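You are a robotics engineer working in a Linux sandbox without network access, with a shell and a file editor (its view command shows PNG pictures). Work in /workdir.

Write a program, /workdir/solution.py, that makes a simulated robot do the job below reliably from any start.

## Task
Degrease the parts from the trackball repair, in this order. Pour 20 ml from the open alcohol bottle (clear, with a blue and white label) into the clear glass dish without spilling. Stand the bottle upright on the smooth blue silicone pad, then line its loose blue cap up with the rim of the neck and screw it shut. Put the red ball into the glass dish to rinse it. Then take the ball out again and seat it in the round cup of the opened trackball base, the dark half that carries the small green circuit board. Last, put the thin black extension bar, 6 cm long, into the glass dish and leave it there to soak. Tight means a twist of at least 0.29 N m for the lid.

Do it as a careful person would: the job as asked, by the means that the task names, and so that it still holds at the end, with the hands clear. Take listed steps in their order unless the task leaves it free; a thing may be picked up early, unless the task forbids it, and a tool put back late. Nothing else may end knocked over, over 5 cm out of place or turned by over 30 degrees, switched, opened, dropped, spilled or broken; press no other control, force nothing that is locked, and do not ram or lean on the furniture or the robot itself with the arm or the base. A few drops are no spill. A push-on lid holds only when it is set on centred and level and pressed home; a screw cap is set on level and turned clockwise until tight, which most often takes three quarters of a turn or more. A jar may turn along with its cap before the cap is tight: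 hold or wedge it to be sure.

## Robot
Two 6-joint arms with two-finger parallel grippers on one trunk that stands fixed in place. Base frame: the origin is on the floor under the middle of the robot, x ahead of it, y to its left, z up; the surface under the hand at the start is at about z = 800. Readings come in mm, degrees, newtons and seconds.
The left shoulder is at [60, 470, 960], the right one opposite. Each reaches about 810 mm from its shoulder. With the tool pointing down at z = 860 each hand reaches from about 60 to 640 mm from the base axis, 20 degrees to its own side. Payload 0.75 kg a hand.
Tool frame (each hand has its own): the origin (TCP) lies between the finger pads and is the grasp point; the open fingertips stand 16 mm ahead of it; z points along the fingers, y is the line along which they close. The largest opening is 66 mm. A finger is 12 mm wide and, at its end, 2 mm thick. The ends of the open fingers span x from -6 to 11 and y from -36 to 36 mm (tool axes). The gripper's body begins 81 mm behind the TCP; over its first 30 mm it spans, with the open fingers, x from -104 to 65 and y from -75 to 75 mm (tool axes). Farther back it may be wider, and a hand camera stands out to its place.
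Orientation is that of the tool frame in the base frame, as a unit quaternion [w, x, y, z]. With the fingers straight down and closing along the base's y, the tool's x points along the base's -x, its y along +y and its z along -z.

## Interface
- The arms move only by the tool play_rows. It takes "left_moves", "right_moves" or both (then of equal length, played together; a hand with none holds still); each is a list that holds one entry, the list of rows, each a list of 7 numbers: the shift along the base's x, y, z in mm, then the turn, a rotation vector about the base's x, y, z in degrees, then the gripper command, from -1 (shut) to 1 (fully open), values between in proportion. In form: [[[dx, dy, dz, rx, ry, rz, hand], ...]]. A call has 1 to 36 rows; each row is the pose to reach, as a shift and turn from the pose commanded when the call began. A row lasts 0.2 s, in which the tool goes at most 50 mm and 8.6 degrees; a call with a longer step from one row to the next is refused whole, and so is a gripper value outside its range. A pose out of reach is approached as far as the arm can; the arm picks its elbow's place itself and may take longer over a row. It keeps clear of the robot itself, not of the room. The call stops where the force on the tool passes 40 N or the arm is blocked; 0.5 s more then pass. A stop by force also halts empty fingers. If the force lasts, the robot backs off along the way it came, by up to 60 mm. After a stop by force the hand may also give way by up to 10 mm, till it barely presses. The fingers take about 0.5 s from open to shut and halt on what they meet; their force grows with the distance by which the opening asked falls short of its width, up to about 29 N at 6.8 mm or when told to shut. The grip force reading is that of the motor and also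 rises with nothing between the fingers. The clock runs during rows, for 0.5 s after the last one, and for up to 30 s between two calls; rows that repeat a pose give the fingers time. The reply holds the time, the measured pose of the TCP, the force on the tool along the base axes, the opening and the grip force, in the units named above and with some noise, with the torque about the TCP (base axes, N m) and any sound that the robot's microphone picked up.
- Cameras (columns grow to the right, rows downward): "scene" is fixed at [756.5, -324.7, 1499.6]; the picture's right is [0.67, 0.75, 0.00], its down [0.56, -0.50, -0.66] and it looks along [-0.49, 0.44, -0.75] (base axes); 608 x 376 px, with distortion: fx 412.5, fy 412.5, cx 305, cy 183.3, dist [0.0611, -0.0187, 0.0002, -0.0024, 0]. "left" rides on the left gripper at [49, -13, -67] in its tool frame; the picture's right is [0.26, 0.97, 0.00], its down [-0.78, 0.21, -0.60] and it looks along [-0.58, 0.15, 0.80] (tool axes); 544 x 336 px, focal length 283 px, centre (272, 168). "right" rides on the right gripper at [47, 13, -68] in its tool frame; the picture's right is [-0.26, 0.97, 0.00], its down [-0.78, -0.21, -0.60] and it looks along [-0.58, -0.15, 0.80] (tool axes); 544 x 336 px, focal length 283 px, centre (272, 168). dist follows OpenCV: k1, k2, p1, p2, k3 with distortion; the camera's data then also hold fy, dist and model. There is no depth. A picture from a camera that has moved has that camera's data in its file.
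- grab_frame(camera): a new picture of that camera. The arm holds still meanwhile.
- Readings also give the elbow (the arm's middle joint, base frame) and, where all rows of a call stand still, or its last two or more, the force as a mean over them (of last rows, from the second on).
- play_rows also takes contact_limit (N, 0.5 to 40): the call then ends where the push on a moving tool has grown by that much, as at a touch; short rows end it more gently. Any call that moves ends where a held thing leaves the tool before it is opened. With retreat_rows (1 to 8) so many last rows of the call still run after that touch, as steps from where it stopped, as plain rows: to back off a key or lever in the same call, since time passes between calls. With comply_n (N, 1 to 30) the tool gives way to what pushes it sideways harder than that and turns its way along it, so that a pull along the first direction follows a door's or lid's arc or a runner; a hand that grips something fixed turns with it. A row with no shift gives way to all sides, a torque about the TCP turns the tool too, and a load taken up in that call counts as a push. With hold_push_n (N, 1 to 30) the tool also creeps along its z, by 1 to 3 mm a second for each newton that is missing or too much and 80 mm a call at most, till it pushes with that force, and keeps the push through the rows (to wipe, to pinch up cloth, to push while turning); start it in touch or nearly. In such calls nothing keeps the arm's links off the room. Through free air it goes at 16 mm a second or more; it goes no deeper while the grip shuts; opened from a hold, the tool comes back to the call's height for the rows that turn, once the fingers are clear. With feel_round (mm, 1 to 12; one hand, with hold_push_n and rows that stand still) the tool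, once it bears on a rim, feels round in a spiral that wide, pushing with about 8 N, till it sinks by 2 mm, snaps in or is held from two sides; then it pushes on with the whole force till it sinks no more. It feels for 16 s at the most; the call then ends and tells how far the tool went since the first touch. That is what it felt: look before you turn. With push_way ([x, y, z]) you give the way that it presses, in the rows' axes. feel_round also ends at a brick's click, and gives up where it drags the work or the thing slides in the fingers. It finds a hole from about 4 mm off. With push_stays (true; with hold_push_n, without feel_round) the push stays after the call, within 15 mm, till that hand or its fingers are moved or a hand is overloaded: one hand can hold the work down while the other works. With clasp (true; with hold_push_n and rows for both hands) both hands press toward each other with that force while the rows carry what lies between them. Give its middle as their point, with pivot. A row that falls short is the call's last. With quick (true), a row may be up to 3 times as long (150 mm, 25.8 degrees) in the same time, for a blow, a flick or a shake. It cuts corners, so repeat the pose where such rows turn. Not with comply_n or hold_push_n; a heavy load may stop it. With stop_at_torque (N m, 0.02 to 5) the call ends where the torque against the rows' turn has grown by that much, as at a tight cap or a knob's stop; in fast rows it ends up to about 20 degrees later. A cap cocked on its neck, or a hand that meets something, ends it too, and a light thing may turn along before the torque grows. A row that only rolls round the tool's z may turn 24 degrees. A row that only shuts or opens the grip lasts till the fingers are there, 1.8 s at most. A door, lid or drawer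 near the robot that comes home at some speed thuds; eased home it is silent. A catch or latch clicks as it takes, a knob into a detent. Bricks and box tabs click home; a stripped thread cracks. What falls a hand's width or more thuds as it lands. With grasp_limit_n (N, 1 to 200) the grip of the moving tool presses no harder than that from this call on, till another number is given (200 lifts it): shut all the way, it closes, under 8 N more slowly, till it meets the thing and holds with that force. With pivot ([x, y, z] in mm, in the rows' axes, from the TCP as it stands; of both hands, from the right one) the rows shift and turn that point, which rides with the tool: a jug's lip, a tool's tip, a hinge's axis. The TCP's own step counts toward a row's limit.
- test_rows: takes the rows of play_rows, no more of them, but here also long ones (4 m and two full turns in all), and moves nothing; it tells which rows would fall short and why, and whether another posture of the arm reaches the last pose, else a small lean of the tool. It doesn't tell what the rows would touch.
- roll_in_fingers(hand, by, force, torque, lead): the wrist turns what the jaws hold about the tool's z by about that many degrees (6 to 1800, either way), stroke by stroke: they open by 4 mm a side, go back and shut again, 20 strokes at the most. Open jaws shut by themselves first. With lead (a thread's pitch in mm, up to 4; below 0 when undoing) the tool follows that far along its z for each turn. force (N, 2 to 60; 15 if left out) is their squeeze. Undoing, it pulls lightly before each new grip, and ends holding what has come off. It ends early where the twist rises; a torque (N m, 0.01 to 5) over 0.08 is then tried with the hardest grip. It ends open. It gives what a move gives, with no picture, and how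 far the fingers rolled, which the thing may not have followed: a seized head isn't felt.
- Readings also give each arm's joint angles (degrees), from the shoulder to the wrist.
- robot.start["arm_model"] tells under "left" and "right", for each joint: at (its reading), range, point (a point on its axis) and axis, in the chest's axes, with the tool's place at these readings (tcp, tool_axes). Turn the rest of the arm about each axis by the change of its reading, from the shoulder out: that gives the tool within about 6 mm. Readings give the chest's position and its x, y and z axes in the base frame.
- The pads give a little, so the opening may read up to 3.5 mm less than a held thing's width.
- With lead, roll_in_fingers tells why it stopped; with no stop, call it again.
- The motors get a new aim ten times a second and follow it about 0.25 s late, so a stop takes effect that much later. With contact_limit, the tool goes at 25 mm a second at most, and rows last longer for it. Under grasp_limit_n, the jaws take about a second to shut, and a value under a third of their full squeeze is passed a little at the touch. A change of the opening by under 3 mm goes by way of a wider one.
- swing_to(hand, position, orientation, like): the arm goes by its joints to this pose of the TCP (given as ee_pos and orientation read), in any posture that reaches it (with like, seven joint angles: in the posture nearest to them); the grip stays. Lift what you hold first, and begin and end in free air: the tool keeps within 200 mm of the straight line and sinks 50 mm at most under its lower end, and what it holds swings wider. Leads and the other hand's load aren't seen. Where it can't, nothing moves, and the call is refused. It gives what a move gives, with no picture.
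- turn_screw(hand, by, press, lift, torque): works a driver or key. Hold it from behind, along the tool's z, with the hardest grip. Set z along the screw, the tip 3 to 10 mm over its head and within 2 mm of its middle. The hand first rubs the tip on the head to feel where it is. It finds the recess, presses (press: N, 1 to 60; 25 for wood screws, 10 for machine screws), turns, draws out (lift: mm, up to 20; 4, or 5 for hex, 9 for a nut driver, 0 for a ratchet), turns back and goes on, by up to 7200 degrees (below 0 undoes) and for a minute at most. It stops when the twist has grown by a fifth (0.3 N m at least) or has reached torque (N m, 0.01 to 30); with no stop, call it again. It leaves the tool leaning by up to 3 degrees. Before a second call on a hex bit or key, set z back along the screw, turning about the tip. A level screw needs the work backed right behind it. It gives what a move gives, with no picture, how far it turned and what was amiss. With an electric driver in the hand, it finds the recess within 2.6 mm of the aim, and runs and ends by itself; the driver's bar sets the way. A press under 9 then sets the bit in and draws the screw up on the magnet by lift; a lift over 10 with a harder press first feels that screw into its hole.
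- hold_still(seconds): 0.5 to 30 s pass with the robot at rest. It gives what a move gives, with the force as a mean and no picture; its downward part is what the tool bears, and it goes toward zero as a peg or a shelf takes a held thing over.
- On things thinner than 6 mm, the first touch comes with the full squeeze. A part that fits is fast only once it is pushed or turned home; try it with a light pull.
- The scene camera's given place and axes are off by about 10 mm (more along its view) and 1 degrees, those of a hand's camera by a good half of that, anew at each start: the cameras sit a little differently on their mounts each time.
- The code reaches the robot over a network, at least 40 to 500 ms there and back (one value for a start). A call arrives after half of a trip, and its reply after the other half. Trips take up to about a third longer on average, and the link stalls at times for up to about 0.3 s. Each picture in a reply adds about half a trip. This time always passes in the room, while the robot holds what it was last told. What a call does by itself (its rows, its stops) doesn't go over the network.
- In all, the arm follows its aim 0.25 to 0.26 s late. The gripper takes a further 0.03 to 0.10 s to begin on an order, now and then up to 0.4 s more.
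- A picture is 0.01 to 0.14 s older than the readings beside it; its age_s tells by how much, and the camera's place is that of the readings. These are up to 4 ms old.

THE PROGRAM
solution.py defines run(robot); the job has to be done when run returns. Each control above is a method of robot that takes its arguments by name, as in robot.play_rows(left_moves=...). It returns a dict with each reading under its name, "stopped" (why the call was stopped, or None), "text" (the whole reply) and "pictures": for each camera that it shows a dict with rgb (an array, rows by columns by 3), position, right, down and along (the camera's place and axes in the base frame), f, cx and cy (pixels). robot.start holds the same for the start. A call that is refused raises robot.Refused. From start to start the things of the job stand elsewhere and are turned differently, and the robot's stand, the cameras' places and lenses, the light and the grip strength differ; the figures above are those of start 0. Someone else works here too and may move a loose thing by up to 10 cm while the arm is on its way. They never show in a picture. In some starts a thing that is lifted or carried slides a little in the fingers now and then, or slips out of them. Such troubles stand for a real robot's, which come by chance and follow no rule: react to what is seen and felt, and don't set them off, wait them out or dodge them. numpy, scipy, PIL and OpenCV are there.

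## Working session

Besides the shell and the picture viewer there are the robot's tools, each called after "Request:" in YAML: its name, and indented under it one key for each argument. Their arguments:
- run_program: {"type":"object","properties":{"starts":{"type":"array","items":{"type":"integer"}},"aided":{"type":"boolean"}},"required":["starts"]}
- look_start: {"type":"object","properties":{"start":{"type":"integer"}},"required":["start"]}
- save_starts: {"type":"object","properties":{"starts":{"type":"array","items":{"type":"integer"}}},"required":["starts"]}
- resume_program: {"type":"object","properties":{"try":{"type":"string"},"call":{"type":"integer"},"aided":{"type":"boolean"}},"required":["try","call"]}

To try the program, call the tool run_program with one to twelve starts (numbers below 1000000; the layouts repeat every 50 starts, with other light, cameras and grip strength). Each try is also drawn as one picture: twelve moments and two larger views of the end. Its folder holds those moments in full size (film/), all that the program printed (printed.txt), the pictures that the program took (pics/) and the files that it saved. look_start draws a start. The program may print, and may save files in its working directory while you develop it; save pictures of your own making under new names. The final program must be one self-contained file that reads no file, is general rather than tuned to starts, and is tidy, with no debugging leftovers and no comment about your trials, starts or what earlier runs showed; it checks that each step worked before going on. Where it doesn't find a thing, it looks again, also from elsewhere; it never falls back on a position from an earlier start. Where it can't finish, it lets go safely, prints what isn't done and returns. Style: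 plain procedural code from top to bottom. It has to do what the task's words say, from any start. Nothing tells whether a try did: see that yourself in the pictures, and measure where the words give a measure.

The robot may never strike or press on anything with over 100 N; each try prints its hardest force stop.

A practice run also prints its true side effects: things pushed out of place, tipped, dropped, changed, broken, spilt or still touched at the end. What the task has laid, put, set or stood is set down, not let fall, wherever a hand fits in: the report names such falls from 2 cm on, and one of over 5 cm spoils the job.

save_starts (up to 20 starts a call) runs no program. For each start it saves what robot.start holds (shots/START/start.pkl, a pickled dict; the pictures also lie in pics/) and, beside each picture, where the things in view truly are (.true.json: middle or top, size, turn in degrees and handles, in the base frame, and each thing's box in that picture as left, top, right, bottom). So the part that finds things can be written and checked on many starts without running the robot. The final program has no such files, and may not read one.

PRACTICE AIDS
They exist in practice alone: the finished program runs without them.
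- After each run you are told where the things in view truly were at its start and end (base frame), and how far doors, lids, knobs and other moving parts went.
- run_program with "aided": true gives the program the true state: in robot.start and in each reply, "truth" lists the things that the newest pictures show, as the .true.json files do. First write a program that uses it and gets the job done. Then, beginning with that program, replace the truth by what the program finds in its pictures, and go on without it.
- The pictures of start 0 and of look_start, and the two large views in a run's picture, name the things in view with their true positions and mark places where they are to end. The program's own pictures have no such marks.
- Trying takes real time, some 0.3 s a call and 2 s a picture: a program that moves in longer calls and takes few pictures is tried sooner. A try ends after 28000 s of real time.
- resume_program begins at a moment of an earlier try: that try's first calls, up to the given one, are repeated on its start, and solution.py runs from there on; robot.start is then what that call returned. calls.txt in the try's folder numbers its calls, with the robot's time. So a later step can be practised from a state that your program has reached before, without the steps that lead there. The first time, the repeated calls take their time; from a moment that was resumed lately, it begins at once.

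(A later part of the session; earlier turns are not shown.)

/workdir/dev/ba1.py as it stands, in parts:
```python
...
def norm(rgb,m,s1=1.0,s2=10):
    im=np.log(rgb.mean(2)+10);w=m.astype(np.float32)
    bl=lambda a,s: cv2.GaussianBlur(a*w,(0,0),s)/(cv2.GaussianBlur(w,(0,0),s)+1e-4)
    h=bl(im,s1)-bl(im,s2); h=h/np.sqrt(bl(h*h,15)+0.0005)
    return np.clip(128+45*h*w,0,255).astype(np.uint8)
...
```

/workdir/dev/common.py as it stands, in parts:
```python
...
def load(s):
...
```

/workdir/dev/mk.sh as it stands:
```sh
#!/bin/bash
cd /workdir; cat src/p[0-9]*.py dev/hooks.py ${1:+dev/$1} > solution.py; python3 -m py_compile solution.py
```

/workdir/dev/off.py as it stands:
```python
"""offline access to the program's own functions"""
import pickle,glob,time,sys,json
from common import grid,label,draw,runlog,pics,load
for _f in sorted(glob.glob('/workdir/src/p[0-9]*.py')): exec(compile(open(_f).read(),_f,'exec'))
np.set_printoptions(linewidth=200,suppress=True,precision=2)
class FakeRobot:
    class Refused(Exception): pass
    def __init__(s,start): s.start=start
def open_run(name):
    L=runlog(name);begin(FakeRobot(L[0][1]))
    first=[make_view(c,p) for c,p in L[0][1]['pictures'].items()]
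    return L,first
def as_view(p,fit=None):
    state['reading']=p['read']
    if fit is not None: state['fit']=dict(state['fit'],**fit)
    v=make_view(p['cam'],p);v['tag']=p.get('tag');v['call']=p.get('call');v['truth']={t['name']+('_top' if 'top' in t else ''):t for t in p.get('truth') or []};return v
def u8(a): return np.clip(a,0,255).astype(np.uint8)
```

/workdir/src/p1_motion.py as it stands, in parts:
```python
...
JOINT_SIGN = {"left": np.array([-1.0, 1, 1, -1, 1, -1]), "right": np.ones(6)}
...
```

View /workdir/runs/029_start104/film.png

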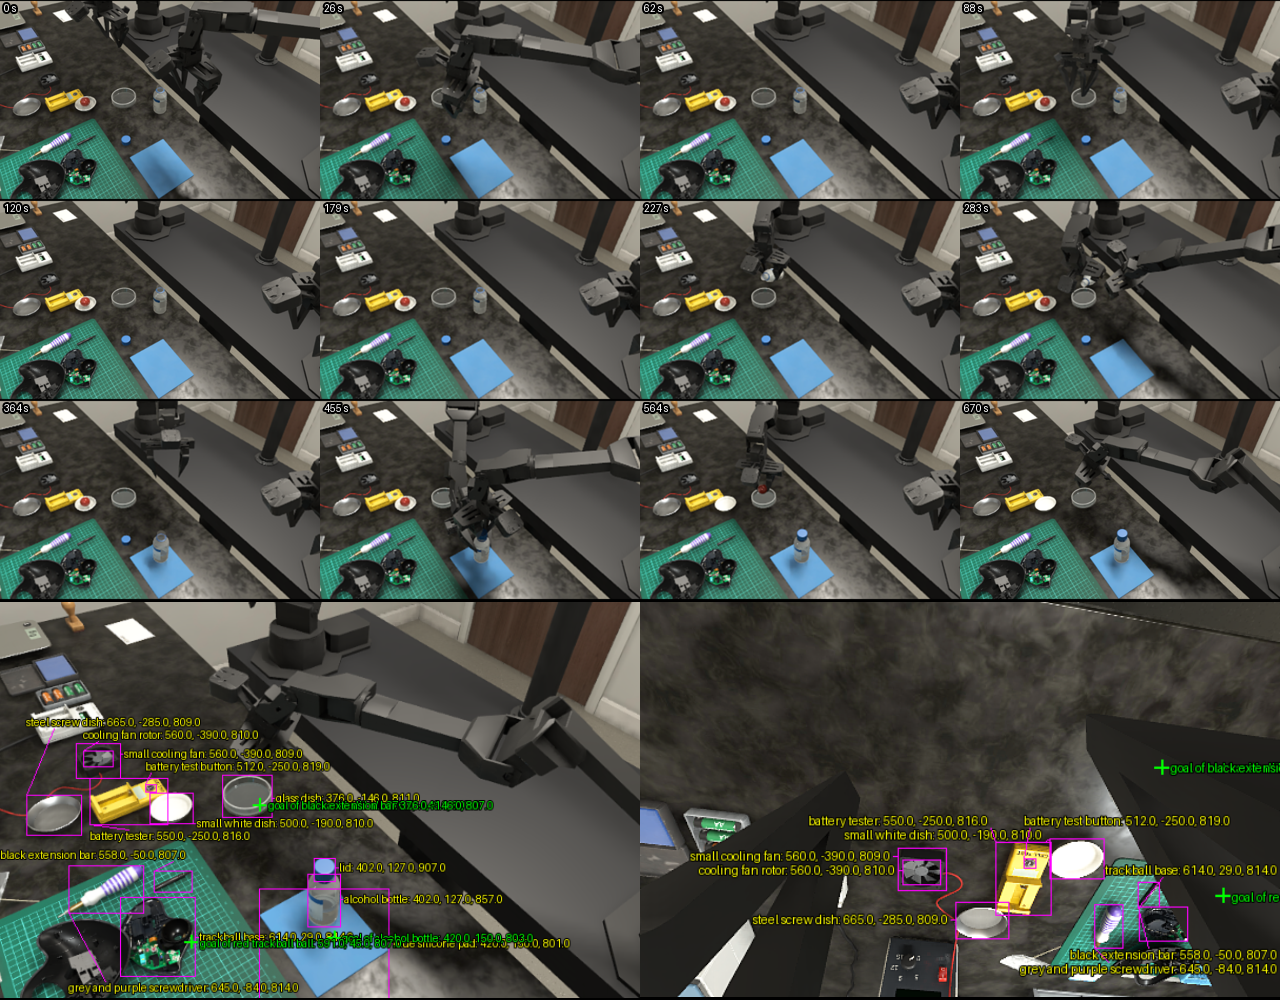

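```bash
cd /workdir/dev && ./mk.sh && cat > forces.py <<'E'
"""force reading against the elbow's angle"""
from off import *
rows=[]
for pat in sys.argv[1:]:
  for d in sorted(glob.glob('/workdir/runs/%s*/log.pkl'%pat)):
    L=pickle.load(open(d,'rb'));best={}
    for c,e in enumerate(L):
        if e[0]!='play_rows': continue
        s='left' if 'left_moves' in e[1] else 'right';r=e[2]
        if s+'_joint angles' not in r: continue
        q=np.delete(np.array(r[s+'_joint angles']),2)*JOINT_SIGN[s];F=np.linalg.norm(r[s+'_wrist_force']);rows.append((q[2],F))
        if F>best.get(s,(0,))[0]: best[s]=(round(F),c,round(q[2]))
    print(d.split('/')[-2][1:],*[(s[0],*v) for s,v in best.items()],end='; ')
R=np.array(rows);print()
for a in range(20,100,5):
    m=(R[:,0]>=a)&(R[:,0]<a+5)
    if m.any(): print(a,m.sum(),np.percentile(R[m,1],(50,90,100)).round(0))
E
python3 forces.py 024 027 028
```

```text
24_start21 ('r', 31, 247, 54) ('l', 29, 299, 46); 24_start24 ('r', 32, 32, 55) ('l', 29, 11, 55); 24_start25 ('r', 32, 335, 52) ('l', 30, 11, 55); 24_start26 ('r', 31, 32, 55) ('l', 34, 286, 39); 24_start32 ('r', 31, 288, 52) ('l', 30, 11, 55); 24_start37 ('r', 29, 129, 46) ('l', 34, 421, 44); 24_start38 ('r', 29, 32, 55) ('l', 26, 436, 52); 24_start39 ('r', 30, 124, 53) ('l', 29, 11, 54); 27_start27 ('r', 26, 327, 46) ('l', 33, 173, 44); 27_start28 ('r', 29, 320, 45) ('l', 34, 283, 44); 27_start29 ('r', 37, 417, 45) ('l', 37, 247, 44); 27_start30 ('r', 33, 325, 46) ('l', 38, 167, 46); 27_start31 ('r', 32, 345, 42) ('l', 29, 187, 42); 27_start33 ('r', 33, 378, 45) ('l', 31, 339, 44); 27_start34 ('r', 34, 396, 47) ('l', 32, 11, 55); 27_start35 ('r', 31, 304, 47) ('l', 29, 11, 55); 27_start36 ('r', 33, 326, 44) ('l', 31, 285, 53); 28_start53 ('r', 30, 32, 54) ('l', 26, 9, 49);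 28_start57 ('r', 36, 328, 41) ('l', 26, 9, 49); 28_start61 ('r', 32, 32, 54) ('l', 32, 295, 40); 28_start79 ('r', 30, 30, 49) ('l', 37, 167, 45); 28_start84 ('r', 37, 326, 46) ('l', 30, 170, 49); 28_start88 ('r', 30, 32, 55) ('l', 26, 295, 52); 
35 11 [12. 32. 34.]
40 88 [11. 32. 37.]
45 255 [21. 30. 38.]
50 397 [20. 29. 32.]
55 201 [15. 27. 32.]
60 298 [12. 25. 31.]
65 478 [12. 23. 31.]
70 577 [13. 23. 27.]
75 523 [11. 20. 26.]
80 401 [16. 21. 24.]
85 438 [13. 20. 23.]
90 333 [15. 19. 22.]
95 244 [11. 18. 21.]
```

Request:
run_program:
  starts: [104,108,100]
  aided: true

```text
start 104: the program ran to its end; ended at 945 s after 424 calls; force stops 4, the hardest at 40 N; side effects: none; picture: runs/030_start104/film.png
truly, at the start (base frame, mm): alcohol bottle middle [296.0, -36.0, 854.0], turned 4.0 degrees; glass dish middle [376.0, -146.0, 811.0], turned 64.0 degrees; blue silicone pad top [420.0, 150.0, 803.0], turned -90.0 degrees; red trackball ball middle [500.0, -190.0, 824.0], turned -90.0 degrees; trackball's ball cup top [591.0, 45.0, 807.0], turned -90.0 degrees; black extension bar middle [558.0, -50.0, 807.0], turned -90.0 degrees; blue silicone pad middle [420.0, 150.0, 801.0], turned -90.0 degrees; small white dish middle [500.0, -190.0, 810.0], turned -90.0 degrees; battery test button middle [512.0, -250.0, 819.0], slid to -0.0 (shut 0.0, open 2.0); lid middle [460.0, 20.0, 808.0], turned -90.0 degrees; battery tester middle [550.0, -250.0, 816.0], turned -90.0 degrees; cooling fan rotor middle [560.0, -390.0, 810.0], turned to -0.0 degrees (shut 0.0, open 360.0); small cooling fan middle [560.0, -390.0, 809.0], turned -90.0 degrees; grey and purple screwdriver middle [645.0, -84.0, 814.0], turned 97.0 degrees; trackball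 base middle [614.0, 29.0, 814.0], turned -90.0 degrees; steel screw dish middle [665.0, -285.0, 809.0], turned -90.0 degrees
truly, at the end (base frame, mm): alcohol bottle middle [405.0, 127.0, 857.0], turned 0.0 degrees; glass dish middle [376.0, -146.0, 811.0], turned 64.0 degrees; blue silicone pad top [420.0, 150.0, 803.0], turned -90.0 degrees; red trackball ball middle [592.0, 50.0, 824.0], turned -64.0 degrees; trackball's ball cup top [592.0, 50.0, 807.0], turned -93.0 degrees; black extension bar middle [377.0, -147.0, 808.0], turned -74.0 degrees; lid middle [405.0, 127.0, 907.0], turned 28.0 degrees; battery test button middle [512.0, -250.0, 819.0], slid to -0.0 (shut 0.0, open 2.0); blue silicone pad middle [420.0, 150.0, 801.0], turned -90.0 degrees; cooling fan rotor middle [560.0, -390.0, 810.0], turned to -0.0 degrees (shut 0.0, open 360.0); small cooling fan middle [560.0, -390.0, 809.0], turned -90.0 degrees; small white dish middle [500.0, -190.0, 810.0], turned -90.0 degrees; charge button middle [540.0, -550.0, 825.0], slid to -0.0 (shut 0.0, open 2.0); battery tester middle [550.0, -250.0, 816.0], turned -90.0 degrees; battery charger middle [570.0, -530.0, 819.0], turned -90.0 degrees
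truly, parts that move: battery test button slides from 0 (shut) to 2 (open) mm: -0 at the start, -0 to -0 on the way, -0 at the end; cooling fan rotor turns from 0 (shut) to 360 (open) degrees: -0 at the start, -0 to -0 on the way, -0 at the end; crocodile clip jaw turns from 0 (shut) to 24 (open) degrees: -0 at the start, -0 to -0 on the way, -0 at the end; charge button slides from 0 (shut) to 2 (open) mm: -0 at the start, -0 to -0 on the way, -0 at the end; scroll wheel turns from 0 (shut) to 360 (open) degrees: 0 at the start, 0 to 0 on the way, 0 at the end; battery tester contact slides from 0 (shut) to 3 (open) mm: -0 at the start, -0 to -0 on the way, -0 at the end; button board screw turns from 0 (shut) to 360 (open) degrees: 360 at the start, 360 to 360 on the way, 360 at the end; red tactile button slides from 0 (shut) to 0 (open) mm: -0 at the start, -0 to -0 on the way, -0 at the end
Poured 19.7 ml.
Setback: the left arm was stopped on its way.
Setback: the left arm was stopped on its way.
Setback: the left arm was stopped on its way.
Setback: the left arm was stopped on its way.
The job is done.

start 108: the program ran to its end; ended at 623 s after 347 calls; force stops 0; side effects: none; picture: runs/030_start108/film.png
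truly, at the start (base frame, mm): alcohol bottle middle [327.0, -63.0, 854.0], turned 75.0 degrees; glass dish middle [429.0, -80.0, 811.0], turned 124.0 degrees; blue silicone pad top [420.0, 150.0, 803.0], turned -90.0 degrees; red trackball ball middle [500.0, -190.0, 824.0], turned -90.0 degrees; trackball's ball cup top [591.0, 45.0, 807.0], turned -90.0 degrees; black extension bar middle [558.0, -50.0, 807.0], turned -90.0 degrees; blue silicone pad middle [420.0, 150.0, 801.0], turned -90.0 degrees; lid middle [460.0, 20.0, 808.0], turned -90.0 degrees; small white dish middle [500.0, -190.0, 810.0], turned -90.0 degrees; battery test button middle [512.0, -250.0, 819.0], slid to -0.0 (shut 0.0, open 2.0); battery tester middle [550.0, -250.0, 816.0], turned -90.0 degrees; trackball base middle [614.0, 29.0, 814.0], turned -90.0 degrees; green grid mat middle [651.0, 99.0, 801.0], turned -90.0 degrees; grey and purple screwdriver middle [645.0, -84.0, 814.0], turned 97.0 degrees; cooling fan rotor middle [560.0, -390.0, 810.0], turned to -0.0 degrees (shut 0.0, open 360.0); small cooling fan middle [560.0, -390.0, 809.0], turned -90.0 degrees
truly, at the end (base frame, mm): alcohol bottle middle [405.0, 127.0, 857.0], turned 84.0 degrees; glass dish middle [430.0, -79.0, 811.0], turned 124.0 degrees; blue silicone pad top [421.0, 150.0, 803.0], turned -90.0 degrees; red trackball ball middle [591.0, 45.0, 824.0], turned -22.0 degrees; trackball's ball cup top [591.0, 45.0, 807.0], turned -90.0 degrees; black extension bar middle [433.0, -80.0, 808.0], turned -73.0 degrees; lid middle [405.0, 127.0, 907.0], turned 27.0 degrees; battery test button middle [512.0, -250.0, 819.0], slid to -0.0 (shut 0.0, open 2.0); blue silicone pad middle [421.0, 150.0, 801.0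], turned -90.0 degrees; cooling fan rotor middle [560.0, -390.0, 810.0], turned to -0.0 degrees (shut 0.0, open 360.0); small cooling fan middle [560.0, -390.0, 809.0], turned -90.0 degrees; small white dish middle [500.0, -190.0, 810.0], turned -90.0 degrees; battery tester middle [550.0, -250.0, 816.0], turned -90.0 degrees; battery charger middle [570.0, -530.0, 819.0], turned -90.0 degrees
truly, parts that move: battery test button slides from 0 (shut) to 2 (open) mm: -0 at the start, -0 to -0 on the way, -0 at the end; cooling fan rotor turns from 0 (shut) to 360 (open) degrees: -0 at the start, -0 to -0 on the way, -0 at the end; crocodile clip jaw turns from 0 (shut) to 24 (open) degrees: -0 at the start, -0 to -0 on the way, -0 at the end; scroll wheel turns from 0 (shut) to 360 (open) degrees: 0 at the start, 0 to 0 on the way, 0 at the end; battery tester contact slides from 0 (shut) to 3 (open) mm: -0 at the start, -0 to -0 on the way, -0 at the end; button board screw turns from 0 (shut) to 360 (open) degrees: 360 at the start, 360 to 360 on the way, 360 at the end; red tactile button slides from 0 (shut) to 0 (open) mm: -0 at the start, -0 to -0 on the way, -0 at the end; far board screw turns from 0 (shut) to 360 (open) degrees: 360 at the start, 360 to 360 on the way, 360 at the end
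Poured 19.7 ml.
The job is done.

start 100: the program ran to its end; ended at 667 s after 361 calls; force stops 0; side effects: none; picture: runs/030_start100/film.png
truly, at the start (base frame, mm): alcohol bottle middle [317.0, 31.0, 854.0], turned 1.0 degrees; glass dish middle [400.0, -87.0, 811.0], turned -70.0 degrees; blue silicone pad top [420.0, 150.0, 803.0], turned -90.0 degrees; red trackball ball middle [500.0, -190.0, 824.0], turned -90.0 degrees; trackball's ball cup top [591.0, 45.0, 807.0], turned -90.0 degrees; black extension bar middle [558.0, -50.0, 807.0], turned -90.0 degrees; blue silicone pad middle [420.0, 150.0, 801.0], turned -90.0 degrees; lid middle [460.0, 20.0, 808.0], turned -90.0 degrees; small white dish middle [500.0, -190.0, 810.0], turned -90.0 degrees; battery test button middle [512.0, -250.0, 819.0], slid to -0.0 (shut 0.0, open 2.0); battery tester contact middle [548.0, -250.0, 828.0], slid to -0.0 (shut 0.0, open 3.0); battery tester middle [550.0, -250.0, 816.0], turned -90.0 degrees; grey and purple screwdriver middle [645.0, -84.0, 814.0], turned 97.0 degrees; trackball base middle [614.0, 29.0, 814.0], turned -90.0 degrees; green grid mat middle [651.0, 99.0, 801.0], turned -90.0 degrees; cooling fan rotor middle [560.0, -390.0, 810.0], turned to -0.0 degrees (shut 0.0, open 360.0)
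truly, at the end (base frame, mm): alcohol bottle middle [410.0, 125.0, 857.0], turned -30.0 degrees; glass dish middle [401.0, -86.0, 811.0], turned -70.0 degrees; blue silicone pad top [421.0, 149.0, 803.0], turned -90.0 degrees; red trackball ball middle [593.0, 49.0, 824.0], turned -72.0 degrees; trackball's ball cup top [593.0, 49.0, 807.0], turned -93.0 degrees; black extension bar middle [403.0, -86.0, 808.0], turned -71.0 degrees; lid middle [410.0, 125.0, 907.0], turned 4.0 degrees; battery test button middle [512.0, -250.0, 819.0], slid to -0.0 (shut 0.0, open 2.0); blue silicone pad middle [421.0, 149.0, 801.0], turned -90.0 degrees; cooling fan rotor middle [560.0, -390.0, 810.0], turned to -0.0 degrees (shut 0.0, open 360.0); battery tester contact middle [548.0, -250.0, 828.0], slid to -0.0 (shut 0.0, open 3.0); small cooling fan middle [560.0, -390.0, 809.0], turned -90.0 degrees; small white dish middle [500.0, -190.0, 810.0], turned -90.0 degrees; battery tester middle [550.0, -250.0, 816.0], turned -90.0 degrees; battery charger middle [570.0, -530.0, 819.0], turned -90.0 degrees
truly, parts that move: battery test button slides from 0 (shut) to 2 (open) mm: -0 at the start, -0 to -0 on the way, -0 at the end; battery tester contact slides from 0 (shut) to 3 (open) mm: -0 at the start, -0 to -0 on the way, -0 at the end; cooling fan rotor turns from 0 (shut) to 360 (open) degrees: -0 at the start, -0 to -0 on the way, -0 at the end; crocodile clip jaw turns from 0 (shut) to 24 (open) degrees: -0 at the start, -0 to -0 on the way, -0 at the end; scroll wheel turns from 0 (shut) to 360 (open) degrees: 0 at the start, 0 to 0 on the way, 0 at the end; button board screw turns from 0 (shut) to 360 (open) degrees: 360 at the start, 360 to 360 on the way, 360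 at the end; red tactile button slides from 0 (shut) to 0 (open) mm: -0 at the start, -0 to -0 on the way, -0 at the end; near board screw turns from 0 (shut) to 360 (open) degrees: 360 at the start, 360 to 360 on the way, 360 at the end
Poured 20.2 ml.
The job is done.
```

```bash
cd /workdir && wc -l src/*.py && cat src/p1_motion.py
```

```text
  316 src/p1_motion.py
  209 src/p2_camera.py
  230 src/p3_things.py
  267 src/p4_hands.py
  244 src/p5_pour.py
  145 src/p6_cap.py
  225 src/p7_parts.py
 1636 total
"""Degrease the trackball parts: pour, cap the bottle, rinse and seat the ball, soak the bar.

Lengths are in mm and angles in degrees. A pose is a pair (position, axes), the axes being the
columns of a rotation matrix in the base frame. A plan is a tuple (side, poses, ...). Each step of
the job looks for its things afresh, checks its own result and raises Trouble if it did not work.
"""
from functools import partial

import cv2
import numpy as np
from scipy.ndimage import gaussian_filter1d
from scipy.optimize import least_squares
from scipy.spatial import ConvexHull
from scipy.spatial.transform import Rotation

# ---------------------------------------------------------------- the arms

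SIDES = ("left", "right")
OTHER = {"left": "right", "right": "left"}
SHOULDER = {"left": np.array([60.0, 470, 960]), "right": np.array([60.0, -470, 960])}
JOINT_SIGN = {"left": np.array([-1.0, 1, 1, -1, 1, -1]), "right": np.ones(6)}
JOINT_RANGE = np.array([[-170, -95, 25, -160, 18, -168], [170, 67, 168, 160, 120, 168]])
UPPER_ARM, FOREARM, HAND = np.array([59.55, 0, 300]), 300.0, 199.7
# How far a joint's aim must lead to move it down (first row) or up (second row) its range.
FRICTION_LAG = np.array([[-0.17, -2.7, -0.8, -0.3, -0.4, -0.3], [0.17, -0.27, 0.15, 0.4, 0.3, 0.3]])
LAG_RANGE = np.array([0.3, 1.0, 0.8, 0.7, 0.6, 0.4])
OPENING = 66.0
TRAVEL_HEIGHT = 975.0
UP = np.array([0.0, 0, 1])

state = {}


class Trouble(Exception):
    """A step did not work."""


def turn(vector):
    return Rotation.from_rotvec(np.asarray(vector, float), degrees=True).as_matrix()


def turn_between(a, b):
    return Rotation.from_matrix(b @ a.T).as_rotvec(degrees=True)


def about_y(angle):
    c, s = np.cos(np.radians(angle)), np.sin(np.radians(angle))
    return np.array([[c, 0, s], [0, 1, 0], [-s, 0, c]])


def about_z(angle):
    c, s = np.cos(np.radians(angle)), np.sin(np.radians(angle))
    return np.array([[c, -s, 0], [s, c, 0], [0, 0, 1]])


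def length(v):
    return np.linalg.norm(v, axis=-1)


def unit(v):
    return v / np.linalg.norm(v, axis=-1, keepdims=True)


def apart(a, b):
    return length((a - b)[:2])


def at_height(point, z):
    return np.array([point[0], point[1], z], float)


def heading_of(direction):
    return np.degrees(np.arctan2(direction[1], direction[0]))


def bearing(side, point):
    return heading_of(point - SHOULDER[side])


def facing(yaw, lean=0.0, roll=0.0):
    """Tool axes: fingers leaning from straight down toward the heading yaw, camera beneath."""
    return about_z(yaw) @ about_y(180 - lean) @ about_z(roll)


def linkage(side, q):
    """The tool's pose at joint angles q, and its shift and turn for one degree of each joint."""
    waist = about_z(q[0])
    forearm = waist @ about_y(q[1] + q[2]) @ about_z(q[3])
    axes = forearm @ about_y(q[4]) @ about_z(q[5])
    elbow = SHOULDER[side] + waist @ about_y(q[1]) @ UPPER_ARM
    wrist = elbow + FOREARM * forearm[:, 2]
    place = wrist + HAND * axes[:, 2]
    hinges = np.array([UP, waist[:, 1], waist[:, 1], forearm[:, 2], forearm[:, 1], axes[:, 2]])
    levers = place - np.array([SHOULDER[side], SHOULDER[side], elbow, wrist, wrist, wrist])
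    return place, axes, np.hstack([np.radians(np.cross(hinges, levers)), hinges]).T


def joints_for(side, place, axes):
    """Joint angles for a pose, always with the wrist bent the same way; None if out of reach."""
    wrist = place - HAND * axes[:, 2] - SHOULDER[side]
    span, upper = length(wrist), length(UPPER_ARM)
    if not 130 < span < upper + FOREARM - 7:
        return None
    slope = np.arctan2(length(wrist[:2]), wrist[2])
    shoulder = slope - np.arccos((upper**2 + span**2 - FOREARM**2) / (2 * upper * span))
    shoulder -= np.arctan2(UPPER_ARM[0], UPPER_ARM[2])
    forearm = slope + np.arccos((FOREARM**2 + span**2 - upper**2) / (2 * FOREARM * span))
    waist = np.arctan2(wrist[1], wrist[0])
    w = (about_z(np.degrees(waist)) @ about_y(np.degrees(forearm))).T @ axes
    return np.degrees([waist, shoulder, forearm - shoulder, np.arctan2(w[1, 2], w[0, 2]),
                       np.arccos(np.clip(w[2, 2], -1, 1)), np.arctan2(w[2, 1], -w[2, 0])])


def joints_near(side, place, axes, q):
    """Joint angles for a pose that lies close to the posture q."""
    weight = np.array([1, 1, 1, 3.5, 3.5, 3.5])
    for _ in range(5):
        p, r, slopes = linkage(side, q)
        slopes = slopes * weight[:, None]
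        miss = np.r_[place - p, turn_between(r, axes)] * weight
        q = q + np.linalg.solve(slopes.T @ slopes + 0.01 * np.eye(6), slopes.T @ miss)
    return q


def joint_room(side, place, axes):
    """Degrees to spare at the tightest joint; below zero, the pose is out of reach."""
    q = joints_for(side, place - state["fit"][side][6:9], axes)
    return -90.0 if q is None else (np.minimum(q - JOINT_RANGE[0], JOINT_RANGE[1] - q) * [1, 2, 1, 2, 2, 3]).min()


def read_pose(side):
    w, x, y, z = state["reading"][side + "_orientation"]
    return np.array(state["reading"][side + "_ee_pos"], float), Rotation.from_quat([x, y, z, w]).as_matrix()


def read_joints(side):
    q = np.delete(np.array(state["reading"][side + "_joint angles"], float), 2) * JOINT_SIGN[side]
    return joints_near(side, *read_pose(side), q)


def corrected_pose(side, q):
    """Where the tool really is when the joints read q, by the arm's calibration."""
    fit = state["fit"][side]
    place, axes, _ = linkage(side, q + fit[:6])
    return place + fit[6:9], axes


def tool_pose(side):
    return corrected_pose(side, read_joints(side))


def gap(side):
    return state["reading"][side + "_finger_gap"]


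def order(name, **arguments):
    reply = getattr(state["robot"], name)(**arguments)
    if "time_s" in reply:
        state["reading"] = reply
    return reply


def fell_short(reply):
    return any("out of reach" in key for key in reply)


def play(side, aims, **options):
    """Send the motors through a list of aims (poses as they are read). False if cut short."""
    for first in range(0, len(aims), 36):
        place, axes = state["aim"][side]
        grip = 2 * state["opening"][side] / OPENING - 1
        rows = [[*map(float, p - place), *map(float, turn_between(axes, r)), float(grip)]
                for p, r in aims[first:first + 36]]
        reply = order("play_rows", **{side + "_moves": [rows]}, **options)
        if reply["stopped"] or fell_short(reply):
            state["aim"].update({hand: read_pose(hand) for hand in (SIDES if reply["stopped"] else [side])})
            return False
        state["aim"][side] = aims[first:first + 36][-1]
    return True


def strain(side, q):
    """How the friction lags scale with the posture: the shoulder bears more, the farther out the hand is."""
    place, axes, _ = linkage(side, q)
    return np.array([1, 0.15 + apart(place - 0.5 * HAND * axes[:, 2], SHOULDER[side]) / 590, 1, 1, 1, 1])


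def learn_friction(side, start, way, run_up):
    """Update the friction lags from joints that were moved one way, freely, until they stopped."""
    q = read_joints(side)
    lag = (joints_near(side, *state["aim"][side], q) - q) / strain(side, q)
    for joint in np.flatnonzero(run_up > 0.3):
        row = int(way[joint] > 0)
        change = lag[joint] - state["lag"][side][row, joint]
        if way[joint] * change > 0 or way[joint] * (q - start)[joint] > 0.2 or run_up[joint] > 3:
            state["lag"][side][row, joint] += 0.6 * change
    state["lag"][side] = np.clip(state["lag"][side], FRICTION_LAG - LAG_RANGE, FRICTION_LAG + LAG_RANGE)


def follow(side, path, speed=35.0, spin=7.0, rest=1, free=True, **options):
    """Move through postures (joint angles as read), leading each joint by its friction lag."""
    q = start = read_joints(side)
    last = state["aim"][side]
    lag = np.clip(joints_near(side, *last, q) - q, *state["lag"][side] * strain(side, q))
    way, run_up, aims = np.zeros(6), np.zeros(6), []
    for posture in path:
        step = posture - q
        run_up = np.where(np.sign(step) == way, run_up, 0) + abs(step)
        way, q = np.sign(step), posture
        low, high = state["lag"][side] * strain(side, q)
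        lag += (np.where(step > 0, high, low) - lag) * np.minimum(abs(step) / 0.15, 1)
        aim = linkage(side, q + lag)[:2]
        shift, twist = aim[0] - last[0], turn_between(last[1], aim[1])
        parts = int(max(length(shift) / min(48, speed + 20), length(twist) / min(8.4, spin + 3))) + 1
        aims += [(last[0] + shift * k / parts, turn(twist * k / parts) @ last[1]) for k in range(1, parts + 1)]
        last = aim
    done = play(side, aims + [last] * rest, **options)
    if done and free:
        learn_friction(side, start, way, run_up)
    return done


def postures_along(side, q, poses, speed=35.0, spin=7.0):
    """Postures (as read) that lead the real tool from posture q along straight lines through poses."""
    fit = state["fit"][side]
    q = q + fit[:6]
    place, axes, _ = linkage(side, q)
    path = []
    for goal, goal_axes in poses:
        shift, twist = goal - fit[6:9] - place, turn_between(axes, goal_axes)
        parts = int(max(length(shift) / speed, length(twist) / spin)) + 1
        for k in range(1, parts + 1):
            q = joints_near(side, place + shift * k / parts, turn(twist * k / parts) @ axes, q)
            path.append(q - fit[:6])
        place, axes = place + shift, goal_axes
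    return path


def glide(side, poses, speed=35.0, spin=7.0, **options):
    """Move the real tool along straight lines through poses; speed and spin are per row."""
    return follow(side, postures_along(side, read_joints(side), poses, speed, spin), speed, spin, **options)


def move(side, poses, speed=20.0, spin=5.0, **options):
    if not glide(side, poses, speed, spin, **options):
        raise Trouble("the %s arm was stopped" % side)


def settle(side, place, axes, within=2.5, tries=2):
    """Nudge the tool until it really is at a pose close by."""
    for _ in range(tries):
        p, r = tool_pose(side)
        if length(place - p) < within and length(turn_between(r, axes)) < 0.5 * within:
            break
        move(side, [(place, axes)], speed=15)


def aloft(side, place, axes, height):
    """The place at a height over a pose, drawn in toward the shoulder as far as need be."""
    place = at_height(place, max(place[2], height))
    inward = unit(at_height(SHOULDER[side] - place, 0))
    for pull in range(0, 300, 5):
        q = joints_for(side, place + pull * inward - state["fit"][side][6:9], axes)
        if q is not None and q[2] > JOINT_RANGE[0, 2] + 10:
            return place + pull * inward
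    raise Trouble("a place is out of the %s arm's reach" % side)


def route(side, place, axes, height=TRAVEL_HEIGHT, speed=35.0):
    """Postures that go up to a height, across by the joints, and down to a pose."""
    fit = state["fit"][side]
    here, here_axes = tool_pose(side)
    above, over = aloft(side, here, here_axes, height), aloft(side, place, axes, height)
    path = postures_along(side, read_joints(side), [(above, here_axes)], speed)
    path += path[-1:] * 3  # the arm trails its aim, and would cut the corner
    start, end = path[-1] + fit[:6], joints_for(side, over - fit[6:9], axes)
    parts = int(max(length(over - above), 5 * abs(end - start).max()) / speed) + 1
    for share in np.linspace(0, 1, parts + 1)[1:]:
        q = start + share * (end - start)
        p, r, _ = linkage(side, q)
        level = above[2] + share * (over[2] - above[2]) - fit[8]
        path.append(joints_near(side, at_height(p, np.clip(p[2], level - 5, level + 15)), r, q) - fit[:6])
    return path + postures_along(side, path[-1], [(place, axes)], min(speed, 25))


def travel(side, place, axes, height=TRAVEL_HEIGHT, speed=35.0):
    if not follow(side, route(side, place, axes, height, speed), speed):
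        raise Trouble("the %s arm was stopped on its way" % side)


def restate_aim(side):
    """Name the arm's aim outright, since rows only tell how it changes."""
    place, axes = state["aim"][side]
    order("swing_to", hand=side, position=place.tolist(), like=list(state["reading"][side + "_joint angles"]),
          orientation=np.roll(Rotation.from_matrix(axes).as_quat(), 1).tolist())


def park(side):
    place = np.array([250, 0.8 * SHOULDER[side][1], 1060])
    if length(tool_pose(side)[0] - place) > 25:
        travel(side, place, facing(-0.05 * SHOULDER[side][1]))
        restate_aim(side)


def set_opening(side, opening, rows=2, **options):
    state["opening"][side] = float(np.clip(opening, 0, OPENING))
    play(side, [state["aim"][side]] * rows, **options)


def begin(robot):
    state.clear()
    state.update(robot=robot, reading=robot.start, opening={side: OPENING for side in SIDES},
                 fit={camera: np.zeros(15) for camera in SIDES + ("scene",)}, mount={},
                 lag={side: FRICTION_LAG.copy() for side in SIDES}, things={}, held={})
    state["aim"] = {side: read_pose(side) for side in SIDES}
```

```bash
cd /workdir && cat dev/hooks.py && ls runs | tail -20 && ls runs/030_start104 && grep -n '!!' runs/030_start104/out.txt | head -30
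```

```text
# ======================= development hooks =======================
import pickle, time, traceback
LOG=[];OUT=open('out.txt','w')
def say(*a): print(*a,file=OUT,flush=True)
def f(v,fm='%.1f'): return '['+' '.join(fm%x for x in np.ravel(v))+']'
_order=order
import copy,os
STATES={}
def order(name,**kw):
    STATES[NCALL[0]]=pickle.dumps(({k:v for k,v in state.items() if k not in('robot','reading','views','map')},{k:v for k,v in state['reading'].items() if k not in('pictures','truth','text')},TRUTH))
    r=_order(name,**kw)
    if r.get('truth'):
        for t in r['truth']: TRUTH[t['name']+('_top' if 'top' in t else '')]=t
    NCALL[0]+=1
    if name=='grab_frame':
        cam=kw['camera'];p=dict(r['pictures'][cam]);p.update(cam=cam,tag=TAG[0],truth=r.get('truth'),call=NCALL[0],
            read={k:v for k,v in state['reading'].items() if k not in('pictures','truth','text')},fit={s:v.copy() for s,v in state['fit'].items()})
        LOG.append(('pic',p))
    else: LOG.append((name,kw,{k:v for k,v in r.items() if k!='pictures'}))
    extra={k:v for k,v in r.items() if not (k.startswith(('left_','right_','chest')) or 'joints allow' in k or k in('stopped','text','truth','pictures','time_s','taken','stops so far'))}
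    if r['stopped'] or extra: say('  !!',NCALL[0],name,r['stopped'] or '',extra)
    return r
TRUTH={};TAG=[''];NCALL=[0]
def snap(cam,tag=''):
    TAG[0]=tag;order('grab_frame',camera=cam);TAG[0]=''
def tc(n): t=TRUTH[n];return np.array(t.get('centre') or t['top'],float)
def tell(*names):
    for n in names: say('  T',NCALL[0],state['reading']['time_s'],{k:v for k,v in TRUTH.get(n,{}).items() if k not in('size','box')})
def where(side,p=None,R=None,tag=''):
    a,B=tool_pose(side);q=read_joints(side)
    say('  @',NCALL[0],tag,side,f(a),*(['err',f(a-p),f(turn_between(R,B))] if p is not None else []),'q',f(q,'%.0f'),'lag',f(joints_near(side,*state['aim'][side],q)-q,'%.2f'),'F',f(state['reading'][side+'_wrist_force']),'M',f(state['reading'][side+'_wrist_torque'],'%.2f'),'gap',gap(side))
CAL0={'left':np.array([0.57, -0.22, 0.38, -1.81, -0.92, -2.65, -1.29, 1.41, 0.75, -5.6, -2.3, -9.17, -0.08, -0.21, -0.0]),
 'right':np.array([-1.03, -0.61, 0.71, 3.33, -1.79, 1.77, -2.62, -1.5, 2.23, 1.57, 7.61, 2.64, -0.11, -0.51, 0.03])}
_run=globals().get('run')
def run(robot):
    LOG.append(('start',robot.start))
    for t in robot.start.get('truth') or []: TRUTH[t['name']+('_top' if 'top' in t else '')]=t
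    try:
        if 'exp' in globals(): begin(robot);exp(robot)
        else: _run(robot)
    except Exception: say(traceback.format_exc());print('EXCEPTION',traceback.format_exc()[-200:])
    finally: pickle.dump(LOG,open('log.pkl','wb'));pickle.dump(STATES,open('states.pkl','wb'))
def go(side,p,R,speed=35,spin=7,n=0,tag='',**kw):
    p=np.array(p,float);glide(side,[(p,R)],speed,spin,**kw);where(side,p,R,tag)
    if n: settle(side,p,R,n);where(side,p,R,'  settled')
def restore(runname,call):
    st,rd,tr=pickle.loads(pickle.load(open('/workdir/runs/%s/states.pkl'%runname,'rb'))[call])
    state.update(st);TRUTH.update(tr);NCALL[0]=call
    if 'time_s' not in state['reading']: state['reading']=rd

_fit=fit_pose
NAMES={'neck':('alcohol bottle',54),'bottle':('alcohol bottle',54),'dish':('glass dish',11),'cap':('lid',8),'ball':('red trackball ball',17),'pad':('blue silicone pad_top',3),'bar':('black extension bar',3.7),'base':("trackball's ball cup_top",4)}
def fit_pose(views,name,pose,*a,**k):
    r=_fit(views,name,pose,*a,**k);p,R=r[0];n,h=NAMES[name];c=p+h*R[:,2]
    say('  fit',NCALL[0],name,views['camera'][0],f(c),'moved',f(c-pose[0]-h*pose[1][:,2]),'tilt %.1f'%np.degrees(np.arccos(min(R[2,2],1))),'sup %.2f vis %.2f'%r[1:],*(['err',f(c-tc(n)),'T',TRUTH[n].get('tilt')] if n in TRUTH else []))
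    return r
_search=search
def search(views,name,*a):
    r=_search(views,name,*a);say('  search',NCALL[0],name,len(views),' '.join('%.2f%s'%(s,f(p[0][:2],'%.0f')) for s,p in r));return r
_best=best_plan
def best_plan(*a,**k):
    r=_best(*a,**k)
    if r[1]<COMFORT: say('  room %.1f'%r[1],r[0] and r[0][0],traceback.extract_stack()[-2].name,traceback.extract_stack()[-3].name)
    return r
def _wrap(name,show=lambda r:r):
    g=globals()[name]
    def w(*a,**k):
        say('>',NCALL[0],state['reading']['time_s'],name,*[x for x in a if isinstance(x,str)]);old=TAG[0];TAG[0]=name
        try: r=g(*a,**k)
        except Trouble as t: say('  TROUBLE',NCALL[0],name,t);raise
        finally: TAG[0]=old
        o=show(r)
        if o is not None: say('<',name,o)
        return r
    globals()[name]=w
def _t(*ns): return ' '.join('%s%s/%s/%s'%(n,f(tc(NAMES[n][0]),'%.0f'),TRUTH[NAMES[n][0]].get('tilt'),TRUTH[NAMES[n][0]].get('yaw')) for n in ns if NAMES[n][0] in TRUTH)
for _n in 'survey pour measure_fill take_bottle tip_out stand_bottle stand_on_pad screw_cap take_cap steady_bottle cap_on_bottle rinse_ball seat_ball soak_bar put_back clear_hands carry hand_over'.split(): _wrap(_n)
_df=dish_fill
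def dish_fill(d):
    TAG[0]='dish_fill';r=_df(d);say('  level',NCALL[0],state['reading']['time_s'],'%.1f at %.2f'%(r,bottle_now()[2]));return r
_wrap('watch_tilt',lambda r:'%.2f kin %.2f'%(bottle_now()[2],np.degrees(np.arccos((tool_pose('right')[1]@state['held']['right']['from'][1].T)[2,2]))));_wrap('set_cap_on',lambda r:_t('cap','bottle'));_wrap('screw_stroke',lambda r:'%s %s %s %s'%(r,state['turned'],_t('cap','bottle'),f([e[2]['left_wrist_torque'][2] for e in LOG[-45:] if e[0]=='play_rows'],'%.2f')))
_grasp=grasp
def grasp(side,name,p,R):
    say('> grasp',side,name,'lean %.0f swing %.0f'%(np.degrees(np.arccos(-R[2,2])),heading_of(np.cross(R[:,1],UP))-bearing(side,p)));TAG[0]='grasp'
    try: _grasp(side,name,p,R)
    finally: where(side,p,R);say('   ',_t(name))
_release=release
def release(side):
    n=state['held'][side]['name'];where(side);a=_t(n);_release(side);say('< release',a,'->',_t(n))
027_start34
027_start35
027_start36
028_start53
028_start57
028_start61
028_start79
028_start84
028_start88
029_start100
029_start101
029_start104
029_start105
029_start106
029_start108
029_start109
029_start110
030_start100
030_start104
030_start108
calls.txt
film
film.png
log.pkl
out.txt
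pics
printed.txt
solution.py
states.pkl
183:  !! 293 play_rows stopped in row 3 (left hand): the force on the tool passed its limit at 40 N (the readings are from after the stop); the commanded pose is now the measured one {'stopped in row 3 (left hand)': 'the force on the tool passed its limit at 40 N (the readings are from after the stop); the commanded pose is now the measured one'}
187:  !! 295 play_rows stopped in row 3 (left hand): the force on the tool passed its limit at 40 N (the readings are from after the stop); the commanded pose is now the measured one {'stopped in row 3 (left hand)': 'the force on the tool passed its limit at 40 N (the readings are from after the stop); the commanded pose is now the measured one'}
190:  !! 297 play_rows stopped in row 3 (left hand): the force on the tool passed its limit at 40 N (the readings are from after the stop); the commanded pose is now the measured one {'stopped in row 3 (left hand)': 'the force on the tool passed its limit at 40 N (the readings are from after the stop); the commanded pose is now the measured one'}
215:  !! 331 play_rows stopped in row 4 (left hand): the force on the tool passed its limit at 40 N (the readings are from after the stop); the commanded pose is now the measured one {'stopped in row 4 (left hand)': 'the force on the tool passed its limit at 40 N (the readings are from after the stop); the commanded pose is now the measured one'}
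```

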